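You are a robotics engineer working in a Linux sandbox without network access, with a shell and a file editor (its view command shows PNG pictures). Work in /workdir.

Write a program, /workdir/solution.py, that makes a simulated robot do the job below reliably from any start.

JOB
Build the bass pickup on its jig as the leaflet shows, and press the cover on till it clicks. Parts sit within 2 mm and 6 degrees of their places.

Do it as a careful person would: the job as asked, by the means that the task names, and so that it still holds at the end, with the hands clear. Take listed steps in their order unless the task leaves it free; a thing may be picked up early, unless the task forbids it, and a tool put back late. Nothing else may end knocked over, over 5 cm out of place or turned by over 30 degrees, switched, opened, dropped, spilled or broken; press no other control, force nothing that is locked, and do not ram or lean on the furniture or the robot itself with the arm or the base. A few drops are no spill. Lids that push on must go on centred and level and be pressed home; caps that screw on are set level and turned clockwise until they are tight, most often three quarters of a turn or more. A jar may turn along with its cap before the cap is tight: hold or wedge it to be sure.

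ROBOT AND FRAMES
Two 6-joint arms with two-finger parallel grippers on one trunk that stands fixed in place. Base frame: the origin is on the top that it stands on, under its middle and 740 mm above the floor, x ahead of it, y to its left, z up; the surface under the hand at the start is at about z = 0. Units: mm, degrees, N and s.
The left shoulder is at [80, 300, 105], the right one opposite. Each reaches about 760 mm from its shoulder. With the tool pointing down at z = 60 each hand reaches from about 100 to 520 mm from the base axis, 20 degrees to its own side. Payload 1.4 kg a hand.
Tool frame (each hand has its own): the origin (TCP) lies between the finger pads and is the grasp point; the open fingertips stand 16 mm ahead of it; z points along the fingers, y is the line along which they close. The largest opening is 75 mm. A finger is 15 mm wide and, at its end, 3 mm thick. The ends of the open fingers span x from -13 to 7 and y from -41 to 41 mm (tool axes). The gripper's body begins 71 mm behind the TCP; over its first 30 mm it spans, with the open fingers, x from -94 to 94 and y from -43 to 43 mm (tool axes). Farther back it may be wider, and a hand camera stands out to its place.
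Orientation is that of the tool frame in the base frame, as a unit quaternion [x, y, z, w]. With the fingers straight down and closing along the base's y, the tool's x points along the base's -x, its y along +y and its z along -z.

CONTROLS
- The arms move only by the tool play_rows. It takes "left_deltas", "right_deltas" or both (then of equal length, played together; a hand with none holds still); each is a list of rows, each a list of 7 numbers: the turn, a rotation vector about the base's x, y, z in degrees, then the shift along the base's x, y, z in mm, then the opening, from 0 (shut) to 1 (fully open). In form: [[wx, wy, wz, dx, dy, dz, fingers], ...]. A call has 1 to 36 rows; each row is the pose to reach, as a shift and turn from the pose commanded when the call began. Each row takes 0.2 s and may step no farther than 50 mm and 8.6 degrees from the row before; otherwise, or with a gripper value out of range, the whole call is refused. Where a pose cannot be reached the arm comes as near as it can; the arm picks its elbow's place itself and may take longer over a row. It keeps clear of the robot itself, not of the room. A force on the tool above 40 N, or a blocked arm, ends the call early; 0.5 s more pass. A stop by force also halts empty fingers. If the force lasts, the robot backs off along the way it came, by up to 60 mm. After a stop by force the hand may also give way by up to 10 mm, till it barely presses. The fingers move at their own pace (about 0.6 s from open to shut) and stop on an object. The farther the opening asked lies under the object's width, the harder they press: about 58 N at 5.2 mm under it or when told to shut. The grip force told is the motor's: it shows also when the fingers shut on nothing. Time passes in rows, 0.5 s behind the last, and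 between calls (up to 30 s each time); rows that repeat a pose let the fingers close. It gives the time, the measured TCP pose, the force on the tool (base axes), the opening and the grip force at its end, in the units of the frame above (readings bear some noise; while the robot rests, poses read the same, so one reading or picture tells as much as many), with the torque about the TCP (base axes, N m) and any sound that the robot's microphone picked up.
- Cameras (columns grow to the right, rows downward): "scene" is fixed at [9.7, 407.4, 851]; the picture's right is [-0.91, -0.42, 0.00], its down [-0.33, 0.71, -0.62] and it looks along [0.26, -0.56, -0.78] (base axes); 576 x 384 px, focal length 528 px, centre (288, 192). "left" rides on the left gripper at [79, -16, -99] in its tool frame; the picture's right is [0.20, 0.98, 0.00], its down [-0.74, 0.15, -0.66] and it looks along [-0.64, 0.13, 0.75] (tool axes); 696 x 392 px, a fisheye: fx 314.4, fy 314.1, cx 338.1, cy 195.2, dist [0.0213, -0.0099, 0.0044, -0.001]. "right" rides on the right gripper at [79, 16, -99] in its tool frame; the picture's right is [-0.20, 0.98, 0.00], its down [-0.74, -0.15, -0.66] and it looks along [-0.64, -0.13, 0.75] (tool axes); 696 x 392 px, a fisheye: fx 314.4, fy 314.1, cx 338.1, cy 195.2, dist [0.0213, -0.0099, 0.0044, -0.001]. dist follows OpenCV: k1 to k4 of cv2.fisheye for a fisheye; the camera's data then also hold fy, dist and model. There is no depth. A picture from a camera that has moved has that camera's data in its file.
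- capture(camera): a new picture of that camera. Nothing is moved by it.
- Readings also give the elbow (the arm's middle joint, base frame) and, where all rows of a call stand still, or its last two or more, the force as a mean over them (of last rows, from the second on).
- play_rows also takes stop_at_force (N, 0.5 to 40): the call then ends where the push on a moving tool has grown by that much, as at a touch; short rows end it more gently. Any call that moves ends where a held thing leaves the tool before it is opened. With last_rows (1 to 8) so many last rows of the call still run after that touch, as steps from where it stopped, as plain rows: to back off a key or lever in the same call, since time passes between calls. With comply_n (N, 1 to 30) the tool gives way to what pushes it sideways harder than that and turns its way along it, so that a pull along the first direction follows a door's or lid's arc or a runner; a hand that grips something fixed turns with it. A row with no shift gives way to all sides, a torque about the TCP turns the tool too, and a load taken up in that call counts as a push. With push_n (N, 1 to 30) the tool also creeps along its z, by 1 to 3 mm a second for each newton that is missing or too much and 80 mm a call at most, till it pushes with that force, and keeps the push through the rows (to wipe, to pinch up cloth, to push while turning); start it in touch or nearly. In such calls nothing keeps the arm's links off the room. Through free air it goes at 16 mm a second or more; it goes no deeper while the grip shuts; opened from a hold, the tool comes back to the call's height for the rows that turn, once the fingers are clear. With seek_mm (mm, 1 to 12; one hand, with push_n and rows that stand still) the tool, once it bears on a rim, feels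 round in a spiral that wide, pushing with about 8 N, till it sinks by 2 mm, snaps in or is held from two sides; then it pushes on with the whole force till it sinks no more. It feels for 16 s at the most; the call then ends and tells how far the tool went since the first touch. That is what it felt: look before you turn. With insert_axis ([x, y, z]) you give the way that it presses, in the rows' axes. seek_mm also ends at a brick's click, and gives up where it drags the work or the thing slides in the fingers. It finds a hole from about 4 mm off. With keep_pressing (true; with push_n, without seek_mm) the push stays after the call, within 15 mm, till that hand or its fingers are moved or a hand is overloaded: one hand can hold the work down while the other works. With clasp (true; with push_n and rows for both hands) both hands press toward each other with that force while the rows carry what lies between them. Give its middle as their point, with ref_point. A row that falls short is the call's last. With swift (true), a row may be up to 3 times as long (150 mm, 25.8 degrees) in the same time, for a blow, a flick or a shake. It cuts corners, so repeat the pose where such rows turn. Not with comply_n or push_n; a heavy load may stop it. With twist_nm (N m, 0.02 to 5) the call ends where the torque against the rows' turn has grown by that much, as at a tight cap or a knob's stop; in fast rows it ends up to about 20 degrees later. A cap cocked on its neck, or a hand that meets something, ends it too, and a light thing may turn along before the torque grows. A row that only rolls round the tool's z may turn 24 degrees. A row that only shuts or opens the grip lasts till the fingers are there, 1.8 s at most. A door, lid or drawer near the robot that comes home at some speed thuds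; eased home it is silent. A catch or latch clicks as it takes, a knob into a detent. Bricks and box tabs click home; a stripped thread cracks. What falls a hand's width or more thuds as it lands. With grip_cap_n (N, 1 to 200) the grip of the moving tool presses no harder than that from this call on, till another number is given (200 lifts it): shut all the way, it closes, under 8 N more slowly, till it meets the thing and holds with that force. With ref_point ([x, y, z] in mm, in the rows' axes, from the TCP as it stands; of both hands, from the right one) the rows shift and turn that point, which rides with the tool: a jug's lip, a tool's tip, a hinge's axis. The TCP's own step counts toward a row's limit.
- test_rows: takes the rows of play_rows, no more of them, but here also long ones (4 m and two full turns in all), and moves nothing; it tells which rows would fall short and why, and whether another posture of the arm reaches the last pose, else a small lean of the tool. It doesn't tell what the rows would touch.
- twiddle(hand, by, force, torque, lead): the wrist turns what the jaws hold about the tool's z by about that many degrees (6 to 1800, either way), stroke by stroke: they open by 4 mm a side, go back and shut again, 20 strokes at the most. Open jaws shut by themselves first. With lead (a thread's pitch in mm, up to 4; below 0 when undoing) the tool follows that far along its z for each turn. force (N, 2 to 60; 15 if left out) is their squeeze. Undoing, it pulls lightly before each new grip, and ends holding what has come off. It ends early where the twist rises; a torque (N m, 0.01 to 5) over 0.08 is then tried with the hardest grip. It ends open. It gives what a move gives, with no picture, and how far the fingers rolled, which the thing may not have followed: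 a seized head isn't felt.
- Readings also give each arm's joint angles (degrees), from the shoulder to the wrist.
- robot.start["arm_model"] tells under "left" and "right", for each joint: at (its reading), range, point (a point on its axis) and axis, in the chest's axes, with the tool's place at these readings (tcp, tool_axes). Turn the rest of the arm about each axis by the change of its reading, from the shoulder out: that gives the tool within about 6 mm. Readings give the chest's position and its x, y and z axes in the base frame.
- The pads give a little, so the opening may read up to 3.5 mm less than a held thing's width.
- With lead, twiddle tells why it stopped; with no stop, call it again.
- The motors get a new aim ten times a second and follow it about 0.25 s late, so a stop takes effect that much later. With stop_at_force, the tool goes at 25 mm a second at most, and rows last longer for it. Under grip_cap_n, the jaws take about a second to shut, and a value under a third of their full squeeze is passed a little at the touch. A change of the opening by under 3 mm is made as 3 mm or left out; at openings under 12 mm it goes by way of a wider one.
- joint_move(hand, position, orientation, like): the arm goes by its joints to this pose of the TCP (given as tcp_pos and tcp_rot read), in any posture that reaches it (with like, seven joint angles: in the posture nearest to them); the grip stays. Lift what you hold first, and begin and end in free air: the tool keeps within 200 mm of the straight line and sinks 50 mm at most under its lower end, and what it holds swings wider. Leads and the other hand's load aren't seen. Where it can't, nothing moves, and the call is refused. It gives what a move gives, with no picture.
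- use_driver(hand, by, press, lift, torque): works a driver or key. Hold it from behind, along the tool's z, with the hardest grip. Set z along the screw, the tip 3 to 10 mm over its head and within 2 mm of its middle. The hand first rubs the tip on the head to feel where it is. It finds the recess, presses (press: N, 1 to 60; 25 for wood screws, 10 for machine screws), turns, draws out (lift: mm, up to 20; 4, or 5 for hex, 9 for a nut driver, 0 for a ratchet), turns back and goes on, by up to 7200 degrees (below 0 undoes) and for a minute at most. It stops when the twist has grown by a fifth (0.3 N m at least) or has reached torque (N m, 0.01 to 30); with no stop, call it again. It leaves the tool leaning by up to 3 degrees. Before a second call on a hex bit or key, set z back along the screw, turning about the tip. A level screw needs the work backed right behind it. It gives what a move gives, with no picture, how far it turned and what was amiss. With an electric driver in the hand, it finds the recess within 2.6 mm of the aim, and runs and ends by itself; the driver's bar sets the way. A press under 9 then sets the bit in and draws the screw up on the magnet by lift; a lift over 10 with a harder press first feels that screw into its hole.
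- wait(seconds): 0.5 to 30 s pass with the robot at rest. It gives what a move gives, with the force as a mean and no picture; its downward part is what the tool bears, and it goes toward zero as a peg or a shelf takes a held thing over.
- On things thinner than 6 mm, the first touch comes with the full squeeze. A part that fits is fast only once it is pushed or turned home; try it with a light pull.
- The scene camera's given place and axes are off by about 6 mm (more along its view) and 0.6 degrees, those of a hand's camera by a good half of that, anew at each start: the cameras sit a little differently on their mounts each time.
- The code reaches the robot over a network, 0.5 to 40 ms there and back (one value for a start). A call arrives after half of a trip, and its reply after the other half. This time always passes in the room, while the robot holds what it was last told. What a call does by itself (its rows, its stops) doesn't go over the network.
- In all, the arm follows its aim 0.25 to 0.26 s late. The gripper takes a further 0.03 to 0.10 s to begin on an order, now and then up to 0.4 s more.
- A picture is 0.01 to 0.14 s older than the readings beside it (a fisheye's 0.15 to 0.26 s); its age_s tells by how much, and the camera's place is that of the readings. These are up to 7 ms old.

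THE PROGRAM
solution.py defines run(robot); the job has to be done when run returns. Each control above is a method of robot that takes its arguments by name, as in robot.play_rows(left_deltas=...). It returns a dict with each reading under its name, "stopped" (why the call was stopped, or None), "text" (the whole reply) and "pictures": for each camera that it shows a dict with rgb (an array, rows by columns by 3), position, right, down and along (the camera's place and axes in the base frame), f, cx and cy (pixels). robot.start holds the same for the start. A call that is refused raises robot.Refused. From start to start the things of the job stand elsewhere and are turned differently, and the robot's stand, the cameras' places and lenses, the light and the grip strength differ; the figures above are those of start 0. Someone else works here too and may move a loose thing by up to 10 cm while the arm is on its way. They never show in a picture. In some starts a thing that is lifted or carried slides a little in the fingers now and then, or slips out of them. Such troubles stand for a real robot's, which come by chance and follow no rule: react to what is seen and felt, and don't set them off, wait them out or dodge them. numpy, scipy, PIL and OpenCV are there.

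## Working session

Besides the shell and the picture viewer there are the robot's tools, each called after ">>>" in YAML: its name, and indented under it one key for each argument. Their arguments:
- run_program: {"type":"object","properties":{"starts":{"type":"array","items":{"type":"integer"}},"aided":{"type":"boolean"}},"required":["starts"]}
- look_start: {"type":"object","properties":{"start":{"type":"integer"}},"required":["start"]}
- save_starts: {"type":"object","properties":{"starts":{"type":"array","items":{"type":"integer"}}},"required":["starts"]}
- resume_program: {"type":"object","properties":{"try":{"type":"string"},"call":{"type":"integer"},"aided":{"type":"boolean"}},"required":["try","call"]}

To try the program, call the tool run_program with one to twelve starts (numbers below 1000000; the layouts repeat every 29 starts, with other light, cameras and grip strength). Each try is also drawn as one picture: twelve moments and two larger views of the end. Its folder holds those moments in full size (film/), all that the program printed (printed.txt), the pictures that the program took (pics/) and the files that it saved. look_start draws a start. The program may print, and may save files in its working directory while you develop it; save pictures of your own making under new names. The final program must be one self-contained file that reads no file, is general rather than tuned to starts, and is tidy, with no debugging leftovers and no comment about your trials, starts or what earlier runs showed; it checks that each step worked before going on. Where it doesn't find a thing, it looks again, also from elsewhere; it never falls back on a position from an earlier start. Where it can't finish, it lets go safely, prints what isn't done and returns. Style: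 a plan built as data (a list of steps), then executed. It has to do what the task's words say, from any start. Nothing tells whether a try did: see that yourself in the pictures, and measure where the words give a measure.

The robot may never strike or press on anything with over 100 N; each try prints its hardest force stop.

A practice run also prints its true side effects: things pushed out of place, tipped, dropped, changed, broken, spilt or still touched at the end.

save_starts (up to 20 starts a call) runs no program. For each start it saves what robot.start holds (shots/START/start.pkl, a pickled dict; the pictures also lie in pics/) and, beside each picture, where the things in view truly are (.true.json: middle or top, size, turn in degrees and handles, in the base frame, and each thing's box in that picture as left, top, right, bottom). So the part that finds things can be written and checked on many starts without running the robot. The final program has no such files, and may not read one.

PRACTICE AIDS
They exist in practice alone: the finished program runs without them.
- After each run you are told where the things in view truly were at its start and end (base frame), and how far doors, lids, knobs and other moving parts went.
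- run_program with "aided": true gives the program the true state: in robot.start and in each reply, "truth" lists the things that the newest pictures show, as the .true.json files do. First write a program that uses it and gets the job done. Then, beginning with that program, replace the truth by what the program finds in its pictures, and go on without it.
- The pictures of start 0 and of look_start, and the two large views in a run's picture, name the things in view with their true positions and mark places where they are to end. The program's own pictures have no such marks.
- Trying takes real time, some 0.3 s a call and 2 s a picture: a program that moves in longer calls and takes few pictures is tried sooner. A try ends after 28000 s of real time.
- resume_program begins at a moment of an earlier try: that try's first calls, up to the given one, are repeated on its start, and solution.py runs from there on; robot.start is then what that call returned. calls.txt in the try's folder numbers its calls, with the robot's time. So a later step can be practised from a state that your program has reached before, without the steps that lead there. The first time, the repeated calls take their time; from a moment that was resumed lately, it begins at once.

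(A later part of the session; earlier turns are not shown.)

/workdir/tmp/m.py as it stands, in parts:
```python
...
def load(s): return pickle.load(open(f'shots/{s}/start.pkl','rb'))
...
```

View /workdir/tmp/s0.png

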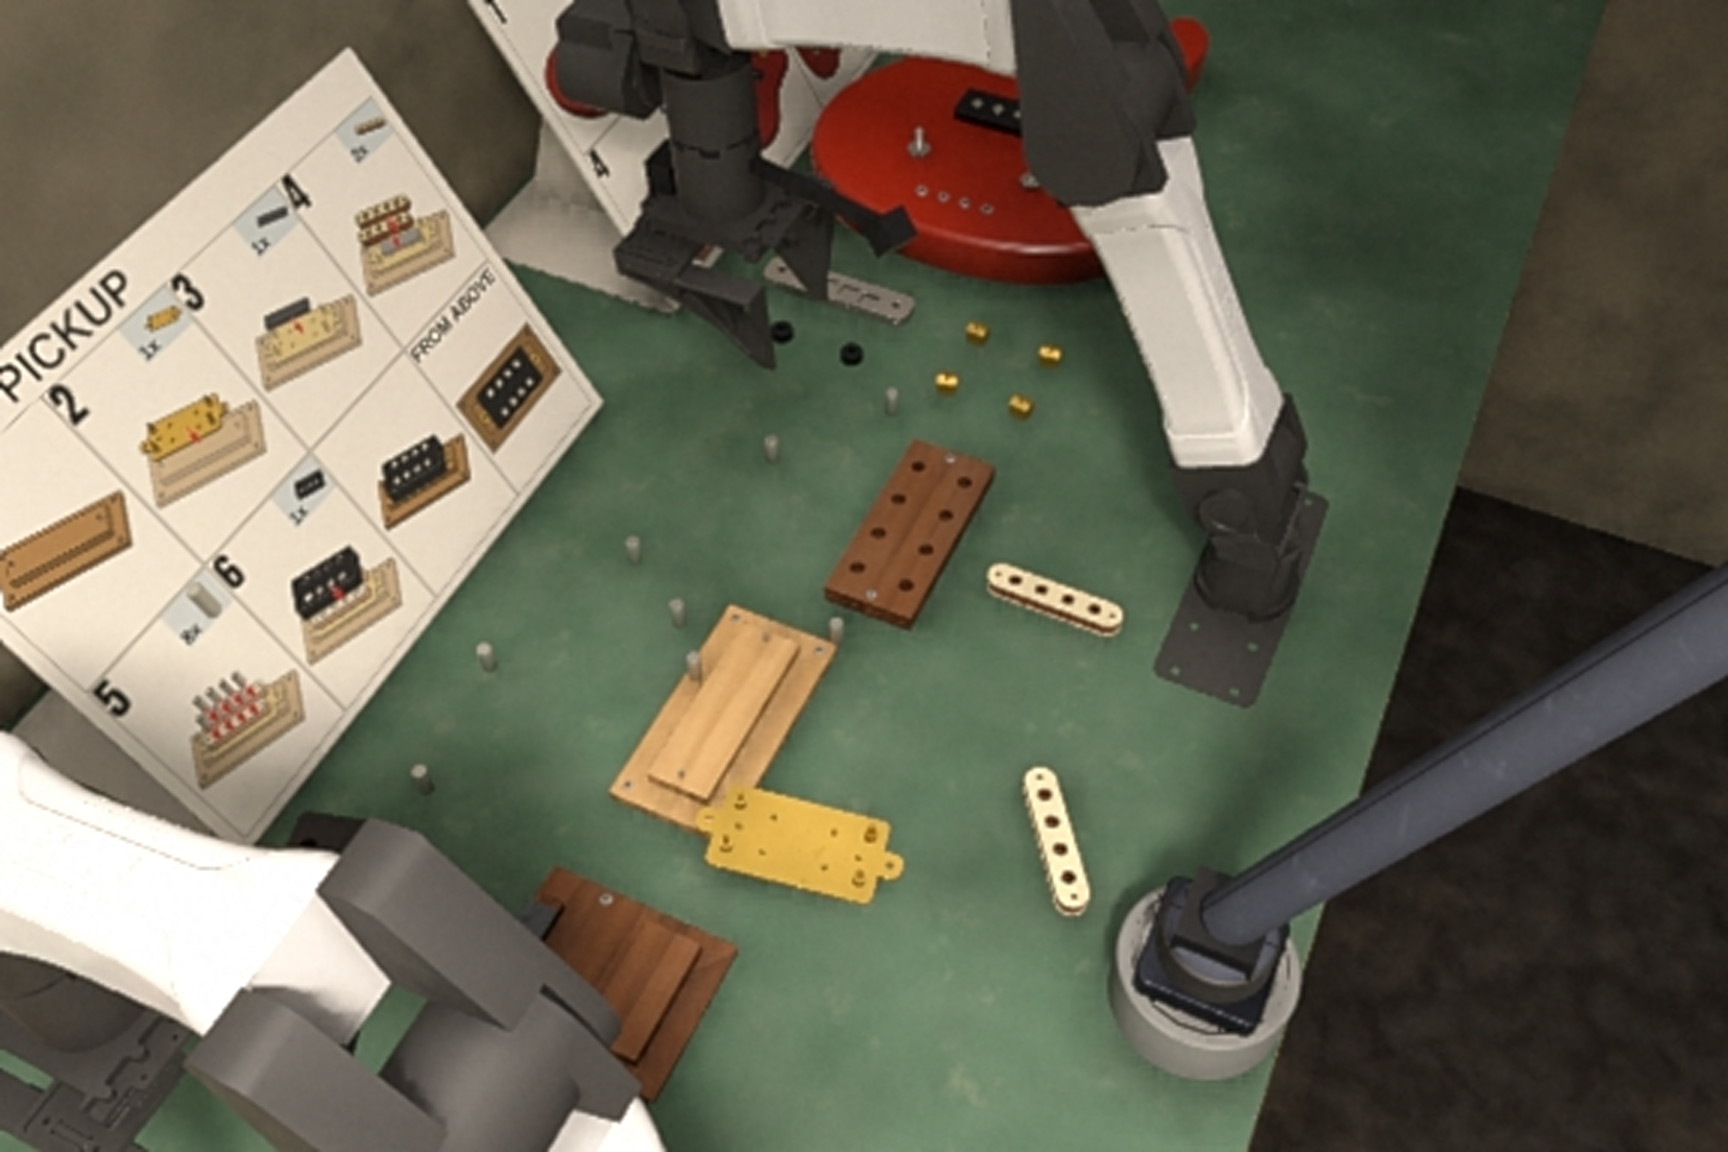

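View /workdir/tmp/m0.png

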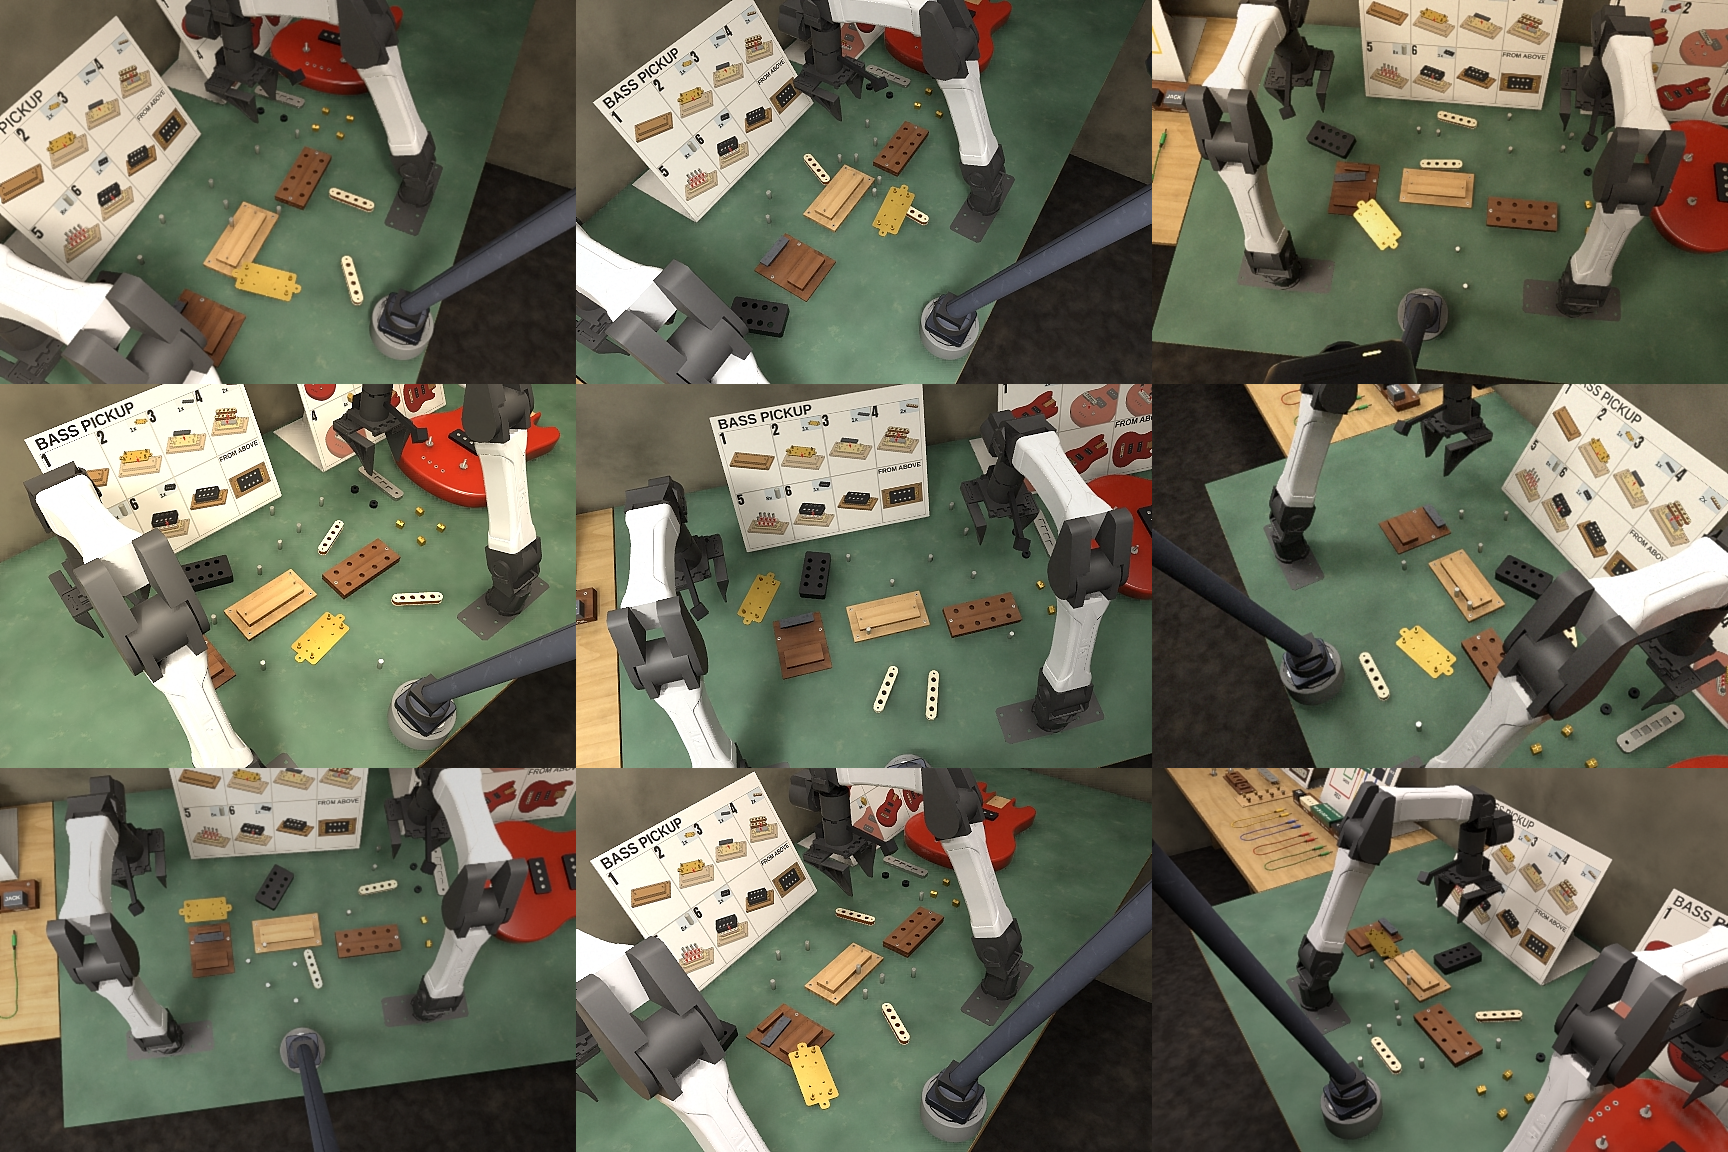

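View /workdir/tmp/m1.png

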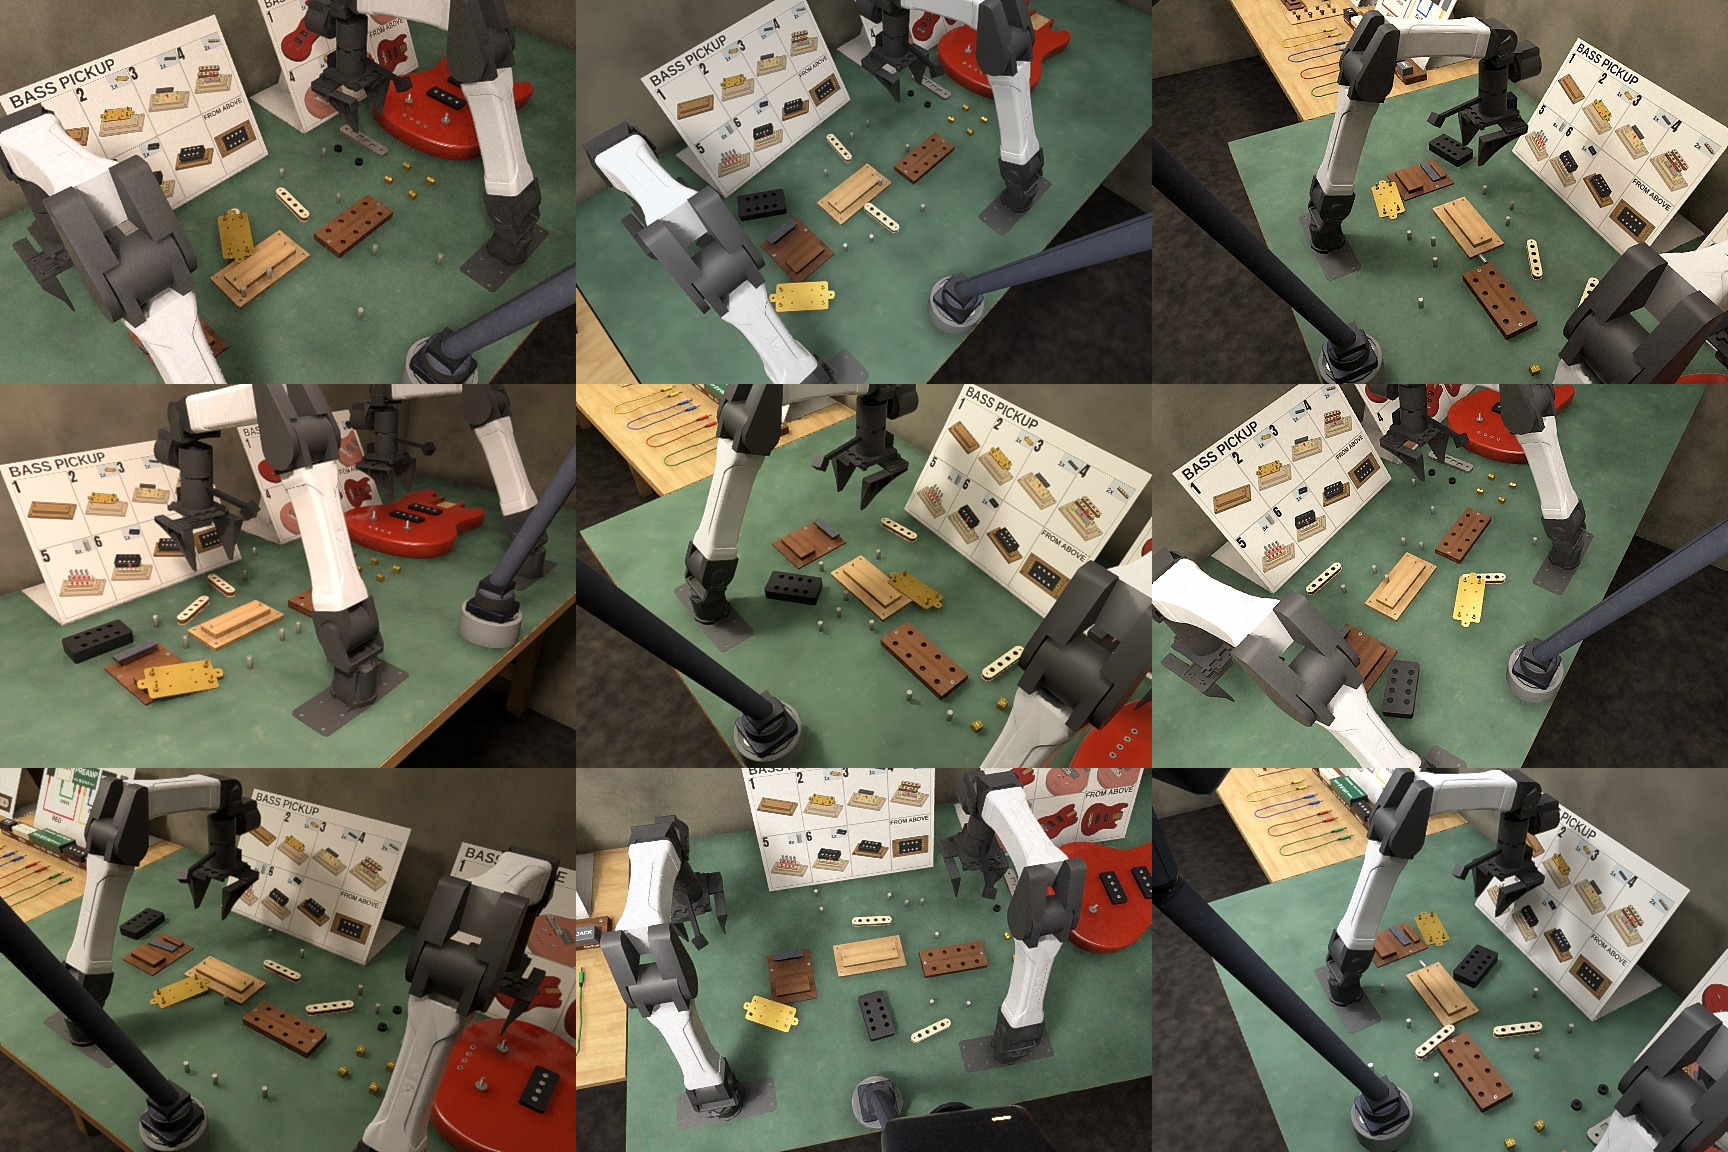

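View /workdir/tmp/m2.png

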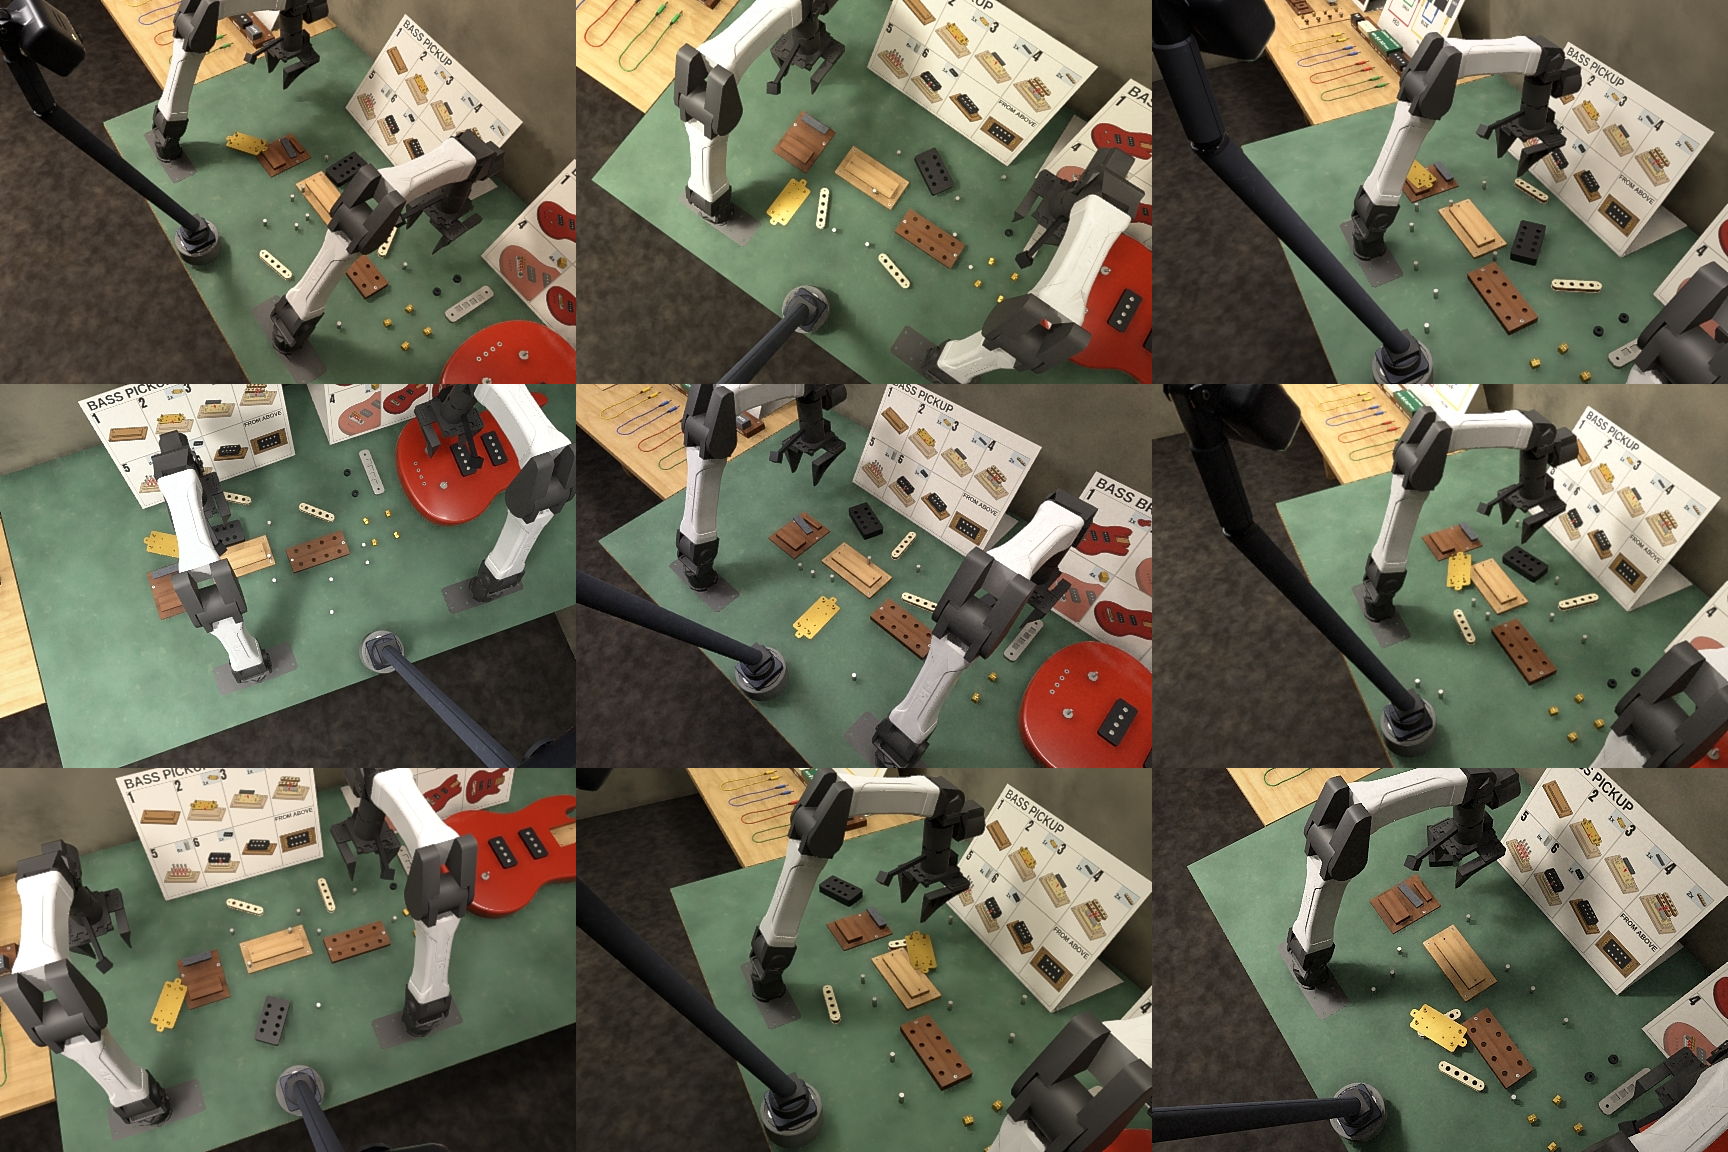

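```bash
cd /workdir; cat > tmp/t.py <<'E'
import json,glob
def truth(s):
    out={}
    for c in ['scene','left','right']:
        for t in json.load(open(f'shots/{s}/pics/000_{c}.true.json'))['things']:
            out[(t['name'],tuple(t['centre']))]=t
    return list(out.values())
if __name__=='__main__':
  names=set()
  for s in range(0,32):
    T=truth(s)
    print('---',s)
    for n in ['brass base plate','alnico bar','wound coil','pickup cover']:
        print('  ',n,' | '.join(f"{[int(x) for x in t['centre']]} y{t['yaw']:.0f} t{t['tilt']} {t['foot_top_z']}" for t in T if t['name']==n))
    print('   poles',' '.join(f"{[int(x) for x in t['centre']]}"+(f"t{t['tilt']}" if t['tilt'] else '') for t in T if t['name']=='pole piece'))
    names|={t['name'] for t in T}
  print(names)
E
python3 tmp/t.py
```

```text
--- 0
   brass base plate [246, 12, 15] y-169 t5 [0.0, 29.0]
   alnico bar [358, 151, 18] y-91 t0 [15.0, 21.0]
   wound coil [107, -56, 6] y-55 t0 [0.0, 12.0] | [172, -227, 6] y179 t0 [0.0, 12.0]
   pickup cover [483, 166, 11] y-74 t0 [0.0, 22.0]
   poles [346, -345, 11] [490, -22, 11] [292, -137, 11] [405, -265, 11] [448, -141, 11] [475, 72, 11] [394, -106, 11] [360, -68, 20]
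--- 1
   brass base plate [210, -174, 19] y-84 t9 [-1.0, 39.0]
   alnico bar [358, 35, 18] y-90 t0 [15.0, 21.0]
   wound coil [185, -193, 6] y-4 t0 [0.0, 12.0] | [414, -186, 6] y156 t0 [0.0, 12.0]
   pickup cover [302, 157, 11] y22 t0 [0.0, 22.0]
   poles [389, -362, 11] [457, -71, 11] [420, -21, 11] [354, -257, 11] [385, -236, 11] [276, -228, 11] [342, -322, 11] [268, -194, 11]
--- 2
   brass base plate [179, 120, 19] y45 t11 [-2.0, 40.0]
   alnico bar [285, 197, 8] y-81 t0 [5.0, 11.0]
   wound coil [335, -4, 6] y95 t0 [0.0, 12.0] | [452, -30, 6] y79 t0 [0.0, 12.0]
   pickup cover [373, 255, 11] y70 t0 [0.0, 22.0]
   poles [431, -295, 11] [414, 56, 11] [396, -276, 11] [468, -151, 11] [411, 10, 11] [383, -157, 11]
--- 3
   brass base plate [215, 24, 9] y99 t0 [0.0, 18.0]
   alnico bar [358, 235, 18] y-90 t0 [15.0, 21.0]
   wound coil [164, -171, 6] y55 t0 [0.0, 12.0] | [382, -147, 6] y113 t0 [0.0, 12.0]
   pickup cover [459, 111, 11] y70 t0 [0.0, 22.0]
   poles [428, -49, 11] [469, -196, 11] [230, 141, 11] [360, 155, 11] [514, -95, 11] [401, 22, 11] [107, -17, 11] [440, -109, 11]
--- 4
   brass base plate [435, 204, 9] y-35 t0 [0.0, 18.0]
   alnico bar [358, 135, 18] y-90 t0 [15.0, 21.0]
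   wound coil [180, -7, 6] y143 t0 [0.0, 12.0] | [148, -92, 6] y-21 t0 [0.0, 12.0]
   pickup cover [455, 77, 11] y160 t0 [0.0, 22.0]
   poles [300, -2, 20] [374, -253, 11] [555, -262, 11] [479, -1, 11] [397, -78, 11] [435, -175, 11] [225, -281, 11] [481, -272, 11]
--- 5
   brass base plate [191, -44, 9] y-74 t0 [0.0, 18.0]
   alnico bar [358, 235, 18] y-90 t0 [15.0, 21.0]
   wound coil [90, -47, 6] y90 t0 [0.0, 12.0] | [441, -128, 6] y59 t0 [0.0, 12.0]
   pickup cover [434, 6, 11] y117 t0 [0.0, 22.0]
   poles [497, 165, 11] [242, 146, 11] [399, 112, 11] [415, 215, 11] [302, -8, 20] [297, 30, 20] [115, -167, 11] [318, -247, 11]
--- 6
   brass base plate [362, 190, 9] y-92 t0 [0.0, 18.0]
   alnico bar [290, 186, 8] y-91 t0 [5.0, 11.0]
   wound coil [183, -51, 6] y10 t0 [0.0, 12.0] | [364, -237, 6] y95 t0 [0.0, 12.0]
   pickup cover [395, 15, 11] y-37 t0 [0.0, 22.0]
   poles [308, -154, 11] [462, -253, 11] [415, -235, 11]
--- 7
   brass base plate [218, 79, 19] y-31 t9 [-2.0, 39.0]
   alnico bar [334, 46, 8] y-82 t0 [5.0, 11.0]
   wound coil [419, -305, 6] y13 t0 [0.0, 12.0] | [172, -98, 6] y-32 t0 [0.0, 12.0]
   pickup cover [406, 141, 11] y102 t0 [0.0, 22.0]
   poles [213, -225, 11] [417, -35, 11] [466, -103, 11] [256, -121, 11] [302, -161, 20] [254, -175, 11] [335, -455, 11] [437, -162, 11]
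--- 8
   brass base plate [268, 384, 21] y-94 t16 [4.0, 39.0]
   alnico bar [308, 435, 18] y-90 t0 [15.0, 21.0]
   wound coil [349, 43, 6] y-30 t0 [0.0, 12.0] | [107, 80, 6] y90 t0 [0.0, 12.0]
   pickup cover [384, 241, 11] y-2 t0 [0.0, 22.0]
   poles [171, 141, 11] [189, 182, 11] [209, 332, 11] [151, 22, 11] [110, 153, 11] [246, 227, 20] [58, 87, 11] [299, -18, 11]
--- 9
   brass base plate [408, 40, 21] y148 t0 [12.0, 30.0]
   alnico bar [332, 249, 8] y-84 t0 [5.0, 11.0]
   wound coil [425, 26, 6] y-35 t0 [0.0, 12.0] | [401, -94, 6] y172 t0 [0.0, 12.0]
   pickup cover [458, 220, 11] y23 t0 [0.0, 22.0]
   poles [464, -246, 11] [300, 56, 20] [300, 111, 20] [217, -119, 11] [127, -186, 11] [349, -168, 11] [476, -135, 11] [148, -2, 11]
--- 10
   brass base plate [223, 195, 12] y-131 t6 [0.0, 23.0]
   alnico bar [358, 135, 18] y-90 t0 [15.0, 21.0]
   wound coil [239, -46, 6] y-177 t0 [0.0, 12.0] | [451, -115, 6] y-9 t0 [0.0, 12.0]
   pickup cover [447, 122, 11] y58 t0 [0.0, 22.0]
   poles [239, 62, 11] [216, 9, 11] [454, -160, 11] [413, -38, 11] [457, -219, 11] [302, -106, 20] [191, -126, 11] [331, -230, 11]
--- 11
   brass base plate [216, 356, 12] y-102 t4 [0.0, 24.0]
   alnico bar [341, 393, 8] y-90 t0 [5.0, 11.0]
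   wound coil [397, 59, 6] y63 t0 [0.0, 12.0] | [427, -64, 6] y-145 t0 [0.0, 12.0]
   pickup cover [422, 441, 11] y-73 t0 [0.0, 22.0]
   poles [417, 274, 11] [221, 139, 11] [244, 190, 11] [407, 167, 11] [310, 107, 5]t90 [441, 203, 11] [154, 66, 11] [208, 227, 11]
--- 12
   brass base plate [249, 471, 21] y-111 t17 [-2.0, 45.0]
   alnico bar [358, 485, 18] y-90 t0 [15.0, 21.0]
   wound coil [468, 226, 6] y-9 t0 [0.0, 12.0] | [422, 328, 6] y114 t0 [0.0, 12.0]
   pickup cover [441, 508, 11] y-94 t0 [0.0, 22.0]
   poles [214, 368, 11] [234, 239, 11] [334, 406, 11] [427, 406, 11] [238, 274, 11] [544, 67, 11] [459, 169, 11]
--- 13
   brass base plate [388, 88, 15] y95 t10 [0.0, 30.0]
   alnico bar [358, 335, 18] y-90 t0 [15.0, 21.0]
   wound coil [483, 241, 6] y-82 t0 [0.0, 12.0] | [383, -134, 6] y177 t0 [0.0, 12.0]
   pickup cover [208, 241, 11] y-52 t0 [0.0, 22.0]
   poles [283, 253, 11] [214, -79, 11] [237, -146, 11] [262, 71, 11] [271, 159, 11] [235, 134, 11] [394, 206, 11] [190, 129, 11]
--- 14
   brass base plate [185, -90, 16] y111 t6 [0.0, 33.0]
   alnico bar [358, 135, 18] y-90 t0 [15.0, 21.0]
   wound coil [186, -153, 6] y-148 t0 [0.0, 12.0] | [481, 22, 6] y83 t0 [0.0, 12.0]
   pickup cover [197, 148, 11] y115 t0 [0.0, 22.0]
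   poles [389, -149, 11] [383, -266, 11] [399, -51, 11] [425, 24, 11] [135, -301, 11] [347, -158, 11] [357, -39, 20] [472, -322, 11]
--- 15
   brass base plate [245, 246, 14] y-24 t5 [-1.0, 29.0]
   alnico bar [333, 393, 8] y-82 t0 [5.0, 11.0]
   wound coil [383, -27, 6] y-43 t0 [0.0, 12.0] | [421, 120, 6] y89 t0 [0.0, 12.0]
   pickup cover [366, 500, 11] y-173 t0 [0.0, 22.0]
   poles [113, 26, 11] [513, 224, 11] [142, -57, 11] [430, -106, 11] [105, 85, 11] [459, -50, 11] [276, 149, 11] [492, 117, 11]
--- 16
   brass base plate [230, 191, 12] y61 t6 [0.0, 24.0]
   alnico bar [358, 135, 18] y-90 t0 [15.0, 21.0]
   wound coil [417, -74, 6] y-97 t0 [0.0, 12.0] | [128, -147, 6] y105 t0 [0.0, 12.0]
   pickup cover [182, -36, 11] y-175 t0 [0.0, 22.0]
   poles [474, -128, 11] [447, -166, 11] [188, -162, 11] [464, 41, 11] [349, -216, 11] [516, 47, 11] [445, -204, 11]
--- 17
   brass base plate [312, 389, 9] y-101 t0 [0.0, 18.0]
   alnico bar [234, 397, 8] y-87 t0 [5.0, 11.0]
   wound coil [156, 100, 6] y15 t0 [0.0, 12.0] | [306, 45, 6] y-21 t0 [0.0, 12.0]
   pickup cover [329, 227, 11] y26 t0 [0.0, 22.0]
   poles [128, 268, 11] [392, -6, 11] [301, -19, 11] [131, 159, 11] [391, 101, 11] [237, 293, 5]t90 [26, 104, 11] [116, 28, 11]
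--- 18
   brass base plate [247, 212, 19] y120 t9 [0.0, 38.0]
   alnico bar [336, 141, 8] y-98 t0 [5.0, 11.0]
   wound coil [126, -139, 6] y-75 t0 [0.0, 12.0] | [386, -222, 6] y33 t0 [0.0, 12.0]
   pickup cover [424, -1, 11] y-174 t0 [0.0, 22.0]
   poles [374, -299, 11] [166, -335, 11] [400, 55, 11] [257, -71, 11]
--- 19
   brass base plate [170, 179, 9] y-1 t0 [0.0, 18.0]
   alnico bar [358, 235, 18] y-90 t0 [15.0, 21.0]
   wound coil [176, -113, 6] y-105 t0 [0.0, 12.0] | [203, 103, 6] y28 t0 [0.0, 12.0]
   pickup cover [421, -64, 11] y59 t0 [0.0, 22.0]
   poles [301, 24, 20] [321, -182, 11] [412, 30, 11] [500, -206, 11] [396, -143, 11] [279, -250, 11]
--- 20
   brass base plate [245, 461, 26] y-82 t0 [17.0, 35.0]
   alnico bar [308, 435, 18] y-90 t0 [15.0, 21.0]
   wound coil [461, 287, 6] y-75 t0 [0.0, 12.0] | [377, 14, 6] y-32 t0 [0.0, 12.0]
   pickup cover [358, 151, 11] y43 t0 [0.0, 22.0]
   poles [371, 350, 11] [275, 150, 11] [198, 357, 11] [125, 122, 11] [160, 305, 11] [75, 61, 11] [266, 321, 20] [121, 203, 11]
--- 21
   brass base plate [426, 413, 9] y-121 t0 [0.0, 18.0]
   alnico bar [358, 435, 18] y-90 t0 [15.0, 21.0]
   wound coil [489, 218, 6] y-121 t0 [0.0, 12.0] | [382, 27, 6] y49 t0 [0.0, 12.0]
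   pickup cover [400, 273, 11] y-92 t0 [0.0, 22.0]
   poles [260, -53, 11] [238, 314, 11] [309, 180, 20] [248, 187, 11] [392, 152, 11]
--- 22
   brass base plate [173, 26, 9] y-176 t0 [0.0, 18.0]
   alnico bar [337, 249, 8] y-101 t0 [5.0, 11.0]
   wound coil [359, -125, 6] y108 t0 [0.0, 12.0] | [462, 13, 6] y-173 t0 [0.0, 12.0]
   pickup cover [456, 138, 11] y-112 t0 [0.0, 22.0]
   poles [267, 70, 11] [283, -243, 11] [124, -138, 11] [239, 151, 11] [245, 113, 11] [515, -159, 11] [427, -60, 11] [362, 38, 20]
--- 23
   brass base plate [274, 329, 16] y-120 t14 [0.0, 31.0]
   alnico bar [358, 435, 18] y-90 t0 [15.0, 21.0]
   wound coil [205, 171, 6] y-97 t0 [0.0, 12.0] | [469, 119, 6] y-9 t0 [0.0, 12.0]
   pickup cover [426, 275, 11] y107 t0 [0.0, 22.0]
   poles [460, 193, 11] [255, 219, 11] [263, 170, 11] [84, 39, 11] [54, 82, 11] [385, 105, 11] [411, 24, 11]
--- 24
   brass base plate [274, 224, 12] y146 t3 [0.0, 24.0]
   alnico bar [358, 135, 18] y-90 t0 [15.0, 21.0]
   wound coil [426, -215, 6] y178 t0 [0.0, 12.0] | [459, -10, 6] y-126 t0 [0.0, 12.0]
   pickup cover [163, 10, 11] y-33 t0 [0.0, 22.0]
   poles [335, -162, 11] [308, -347, 11] [356, -95, 20] [401, -131, 11] [401, 38, 11] [412, -283, 11]
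--- 25
   brass base plate [393, 247, 20] y-111 t2 [9.0, 31.0]
   alnico bar [358, 390, 18] y-91 t0 [15.0, 21.0]
   wound coil [387, 286, 6] y166 t0 [0.0, 12.0] | [159, 202, 6] y78 t0 [0.0, 12.0]
   pickup cover [329, 528, 11] y-65 t0 [0.0, 22.0]
   poles [179, -50, 11] [506, 33, 11] [511, 307, 11] [244, 230, 11] [205, 30, 11] [366, 86, 11] [236, 163, 11] [425, -33, 11]
--- 26
   brass base plate [211, 54, 23] y113 t3 [10.0, 35.0]
   alnico bar [330, 343, 8] y-85 t0 [5.0, 11.0]
   wound coil [195, -48, 6] y-62 t0 [0.0, 12.0] | [219, 63, 6] y-5 t0 [0.0, 12.0]
   pickup cover [458, 416, 11] y60 t0 [0.0, 22.0]
   poles [401, 222, 11] [414, 14, 11] [237, 239, 11] [146, 192, 11] [251, -136, 11] [401, 81, 11] [427, -74, 11] [197, 203, 11]
--- 27
   brass base plate [273, 91, 24] y-21 t22 [-3.0, 51.0]
   alnico bar [358, 135, 18] y-90 t0 [15.0, 21.0]
   wound coil [142, -105, 6] y158 t0 [0.0, 12.0] | [469, -212, 6] y-83 t0 [0.0, 12.0]
   pickup cover [444, 232, 11] y-149 t0 [0.0, 22.0]
   poles [310, -158, 11] [232, -27, 11] [354, -182, 11] [291, -74, 20] [447, 27, 11] [155, -13, 11] [213, -55, 11] [402, -145, 11]
--- 28
   brass base plate [398, 49, 15] y-176 t6 [-1.0, 30.0]
   alnico bar [358, 135, 18] y-90 t0 [15.0, 21.0]
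   wound coil [189, -129, 6] y-34 t0 [0.0, 12.0] | [198, -32, 6] y3 t0 [0.0, 12.0]
   pickup cover [128, 83, 11] y-98 t0 [0.0, 22.0]
   poles [504, -140, 11] [410, -149, 11] [443, -54, 11] [227, -72, 11] [474, -197, 11] [400, -225, 11] [361, -166, 11] [119, -139, 11]
--- 29
   brass base plate [246, 12, 15] y-169 t5 [0.0, 29.0]
   alnico bar [358, 151, 18] y-91 t0 [15.0, 21.0]
   wound coil [107, -56, 6] y-55 t0 [0.0, 12.0] | [172, -227, 6] y179 t0 [0.0, 12.0]
   pickup cover [483, 166, 11] y-74 t0 [0.0, 22.0]
   poles [346, -345, 11] [490, -22, 11] [292, -137, 11] [405, -265, 11] [448, -141, 11] [475, 72, 11] [394, -106, 11] [360, -68, 20]
--- 30
   brass base plate [210, -174, 19] y-84 t9 [-1.0, 39.0]
   alnico bar [358, 35, 18] y-90 t0 [15.0, 21.0]
   wound coil [185, -193, 6] y-4 t0 [0.0, 12.0] | [414, -186, 6] y156 t0 [0.0, 12.0]
   pickup cover [302, 157, 11] y22 t0 [0.0, 22.0]
   poles [389, -362, 11] [457, -71, 11] [420, -21, 11] [354, -257, 11] [385, -236, 11] [276, -228, 11] [342, -322, 11] [268, -194, 11]
--- 31
   brass base plate [179, 120, 19] y45 t11 [-2.0, 40.0]
   alnico bar [285, 197, 8] y-81 t0 [5.0, 11.0]
   wound coil [335, -4, 6] y95 t0 [0.0, 12.0] | [452, -30, 6] y79 t0 [0.0, 12.0]
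   pickup cover [373, 255, 11] y70 t0 [0.0, 22.0]
   poles [141, -57, 11] [66, -79, 11] [431, -295, 11] [414, 56, 11] [396, -276, 11] [468, -151, 11] [411, 10, 11] [383, -157, 11]
{'brass base plate', 'bridge leaflet', 'red bass body', 'wound coil', 'pickup leaflet', 'brass saddle', 'pickup cover', 'bridge bar', 'knurled post nut', 'alnico bar', 'pole piece'}
```

```bash
cd /workdir; cat > solution.py <<'E'
import numpy as np, os, sys, time, pickle
from scipy.spatial.transform import Rotation as Rot
DOWN=Rot.from_quat([0,1,0,0])
def ori(yaw=0,pitch=0):
    return Rot.from_euler('z',yaw,degrees=True)*Rot.from_euler('y',pitch,degrees=True)*DOWN
def run(robot):
    print(os.getcwd(), sys.version, os.cpu_count(), [a for a in dir(robot) if not a.startswith('_')])
    print(robot.start['truth'])
    log=[]
    def jm(h,p,R):
        try:
            r=robot.joint_move(hand=h,position=list(map(float,p)),orientation=R.as_quat().tolist())
        except robot.Refused as e:
            print('refused',e); return
        print('jm',p,r['time'],r[h+'_tcp_pos'],r[h+'_tcp_rot'],r[h+'_joint angles'],r['stopped'],list(r['pictures']))
        robot.wait(seconds=0.5)
        c=robot.capture(camera=h)
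        log.append(c)
        return c
    c=jm('left',[400,150,200],ori(-20,0))
    print(c['text'],list(c.keys()))
    jm('left',[420,60,120],ori(0,-10))
    jm('left',[420,-60,120],ori(0,-10))
    jm('left',[330,55,80],ori(0,0))
    jm('left',[330,55,80],ori(0,35))
    jm('left',[330,55,80],ori(-90,0))
    jm('left',[215,24,70],ori(0,0))
    jm('left',[215,24,70],ori(0,35))
    jm('left',[215,24,70],ori(-90,0))
    r=robot.play_rows(left_deltas=[[0,0,0,0,0,20,1],[0,0,0,0,0,40,1]])
    print(r['text'],list(r['pictures']))
    pickle.dump(log,open('log.pkl','wb'))
E
```

```text
(no output)
```

>>> run_program:
  starts: [3]
  aided: true

```text
start 3: the program crashed; ended at 0 s after 1 calls; force stops 0; side effects: none; picture: runs/004_start3/film.png
truly, at the start (base frame, mm): brass base plate middle [215.0, 24.0, 9.0], turned 99.0 degrees; alnico bar middle [358.0, 235.0, 18.0], turned -90.0 degrees; wound coil middle [164.0, -171.0, 6.0], turned 55.0 degrees; wound coil middle [382.0, -147.0, 6.0], turned 113.0 degrees; pole piece middle [428.0, -49.0, 11.0], turned -61.0 degrees; pole piece middle [469.0, -196.0, 11.0], turned -49.0 degrees; pole piece middle [230.0, 141.0, 11.0], turned 121.0 degrees; pole piece middle [360.0, 155.0, 11.0], turned 42.0 degrees; pole piece middle [514.0, -95.0, 11.0], turned 54.0 degrees; pole piece middle [401.0, 22.0, 11.0], turned -26.0 degrees; pole piece middle [107.0, -17.0, 11.0], turned 74.0 degrees; pole piece middle [440.0, -109.0, 11.0], turned -63.0 degrees; pickup cover middle [459.0, 111.0, 11.0], turned 70.0 degrees; knurled post nut middle [398.0, -285.0, 5.0], turned 90.0 degrees; knurled post nut middle [458.0, -285.0, 5.0], turned 90.0 degrees; bridge bar middle [438.0, -345.0, 5.0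], turned -90.0 degrees
truly, at the end (base frame, mm): brass base plate middle [215.0, 24.0, 9.0], turned 99.0 degrees; alnico bar middle [358.0, 235.0, 18.0], turned -90.0 degrees; wound coil middle [164.0, -171.0, 6.0], turned 55.0 degrees; wound coil middle [382.0, -147.0, 6.0], turned 113.0 degrees; pole piece middle [428.0, -49.0, 11.0], turned -61.0 degrees; pole piece middle [469.0, -196.0, 11.0], turned -49.0 degrees; pole piece middle [230.0, 141.0, 11.0], turned 121.0 degrees; pole piece middle [360.0, 155.0, 11.0], turned 42.0 degrees; pole piece middle [514.0, -95.0, 11.0], turned 54.0 degrees; pole piece middle [401.0, 22.0, 11.0], turned -26.0 degrees; pole piece middle [107.0, -17.0, 11.0], turned 74.0 degrees; pole piece middle [440.0, -109.0, 11.0], turned -63.0 degrees; pickup cover middle [459.0, 111.0, 11.0], turned 70.0 degrees; knurled post nut middle [398.0, -285.0, 5.0], turned 90.0 degrees; knurled post nut middle [458.0, -285.0, 5.0], turned 90.0 degrees; bridge bar middle [438.0, -345.0, 5.0], turned -90.0 degrees
0.0, 18.0]}, {'name': 'alnico bar', 'centre': [358.0, 235.0, 18.0], 'size': [70.0, 19.0, 6.0], 'yaw': -90.0, 'tilt': 0, 'foot_top_z': [15.0, 21.0]}, {'name': 'wound coil', 'centre': [164.0, -171.0, 6.0], 'size': [95.0, 19.0, 12.0], 'yaw': 55.0, 'tilt': 0, 'foot_top_z': [0.0, 12.0]}, {'name': 'wound coil', 'centre': [382.0, -147.0, 6.0], 'size': [95.0, 19.0, 12.0], 'yaw': 113.0, 'tilt': 0, 'foot_top_z': [0.0, 12.0]}, {'name': 'pole piece', 'centre': [428.0, -49.0, 11.0], 'size': [10.0, 10.0, 22.0], 'yaw': -61.0, 'tilt': 0, 'foot_top_z': [0.0, 22.0]}, {'name': 'pole piece', 'centre': [469.0, -196.0, 11.0], 'size': [10.0, 10.0, 22.0], 'yaw': -49.0, 'tilt': 0, 'foot_top_z': [0.0, 22.0]}, {'name': 'pole piece', 'centre': [230.0, 141.0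, 11.0], 'size': [10.0, 10.0, 22.0], 'yaw': 121.0, 'tilt': 0, 'foot_top_z': [0.0, 22.0]}, {'name': 'pole piece', 'centre': [360.0, 155.0, 11.0], 'size': [10.0, 10.0, 22.0], 'yaw': 42.0, 'tilt': 0, 'foot_top_z': [0.0, 22.0]}, {'name': 'pole piece', 'centre': [514.0, -95.0, 11.0], 'size': [10.0, 10.0, 22.0], 'yaw': 54.0, 'tilt': 0, 'foot_top_z': [0.0, 22.0]}, {'name': 'pole piece', 'centre': [401.0, 22.0, 11.0], 'size': [10.0, 10.0, 22.0], 'yaw': -26.0, 'tilt': 0, 'foot_top_z': [0.0, 22.0]}, {'name': 'pole piece', 'centre': [107.0, -17.0, 11.0], 'size': [10.0, 10.0, 22.0], 'yaw': 74.0, 'tilt': 0, 'foot_top_z': [0.0, 22.0]}, {'name': 'pole piece', 'centre': [440.0, -109.0, 11.0], 'size': [10.0, 10.0, 22.0], 'yaw': -63.0, 'tilt': 0, 'foot_top_z': [0.0, 22.0]}, {'name': 'pickup cover', 'centre': [459.0, 111.0, 11.0], 'size': [102.0, 55.0, 22.0], 'yaw': 70.0, 'tilt': 0, 'foot_top_z': [0.0, 22.0]}, {'name': 'knurled post nut', 'centre': [398.0, -285.0, 5.0], 'size': [18.0, 18.0, 9.0], 'yaw': 90.0, 'tilt': 0, 'foot_top_z': [0.0, 9.0]}, {'name': 'knurled post nut', 'centre': [458.0, -285.0, 5.0], 'size': [18.0, 18.0, 9.0], 'yaw': 90.0, 'tilt': 0, 'foot_top_z': [0.0, 9.0]}, {'name': 'bridge bar', 'centre': [438.0, -345.0, 5.0], 'size': [28.0, 126.0, 10.0], 'yaw': -90.0, 'tilt': 0, 'foot_top_z': [0.0, 10.0]}]
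refused it found no way there; nothing moved
Traceback (most recent call last):
  File "solution.py", line 21, in run
    print(c['text'],list(c.keys()))
          ~^^^^^^^^
TypeError: 'NoneType' object is not subscriptable
```

```bash
cd /workdir; ls -R runs/004_start3; head -c 600 runs/004_start3/printed.txt; cat runs/004_start3/calls.txt
```

```text
runs/004_start3:
film
film.png
pics
printed.txt
solution.py

runs/004_start3/film:
00_0s.png
01_0s.png
02_0s.png
03_0s.png
04_0s.png
05_0s.png
06_0s.png
07_0s.png
08_0s.png
09_0s.png
10_0s.png
11_0s.png

runs/004_start3/pics:
000_left.json
000_left.png
000_right.json
000_right.png
000_scene.json
000_scene.png
/workdir/runs/004_start3 3.13.15 (main, Aug  5 2026, 12:25:43) [GCC 15.3.0] 2 ['Refused', 'start']
[{'name': 'brass base plate', 'centre': [215.0, 24.0, 9.0], 'size': [128.0, 55.0, 18.0], 'yaw': 99.0, 'tilt': 0, 'foot_top_z': [0.0, 18.0]}, {'name': 'alnico bar', 'centre': [358.0, 235.0, 18.0], 'size': [70.0, 19.0, 6.0], 'yaw': -90.0, 'tilt': 0, 'foot_top_z': [15.0, 21.0]}, {'name': 'wound coil', 'centre': [164.0, -171.0, 6.0], 'size': [95.0, 19.0, 12.0], 'yaw': 55.0, 'tilt': 0, 'foot_top_z': [0.0, 12.0]}, {'name': 'wound coil', 'centre': [382.0, -147.0, 6.0], 'size': [95.0, 19.0, 12.0], 'yaw':cat: runs/004_start3/calls.txt: No such file or directory
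```

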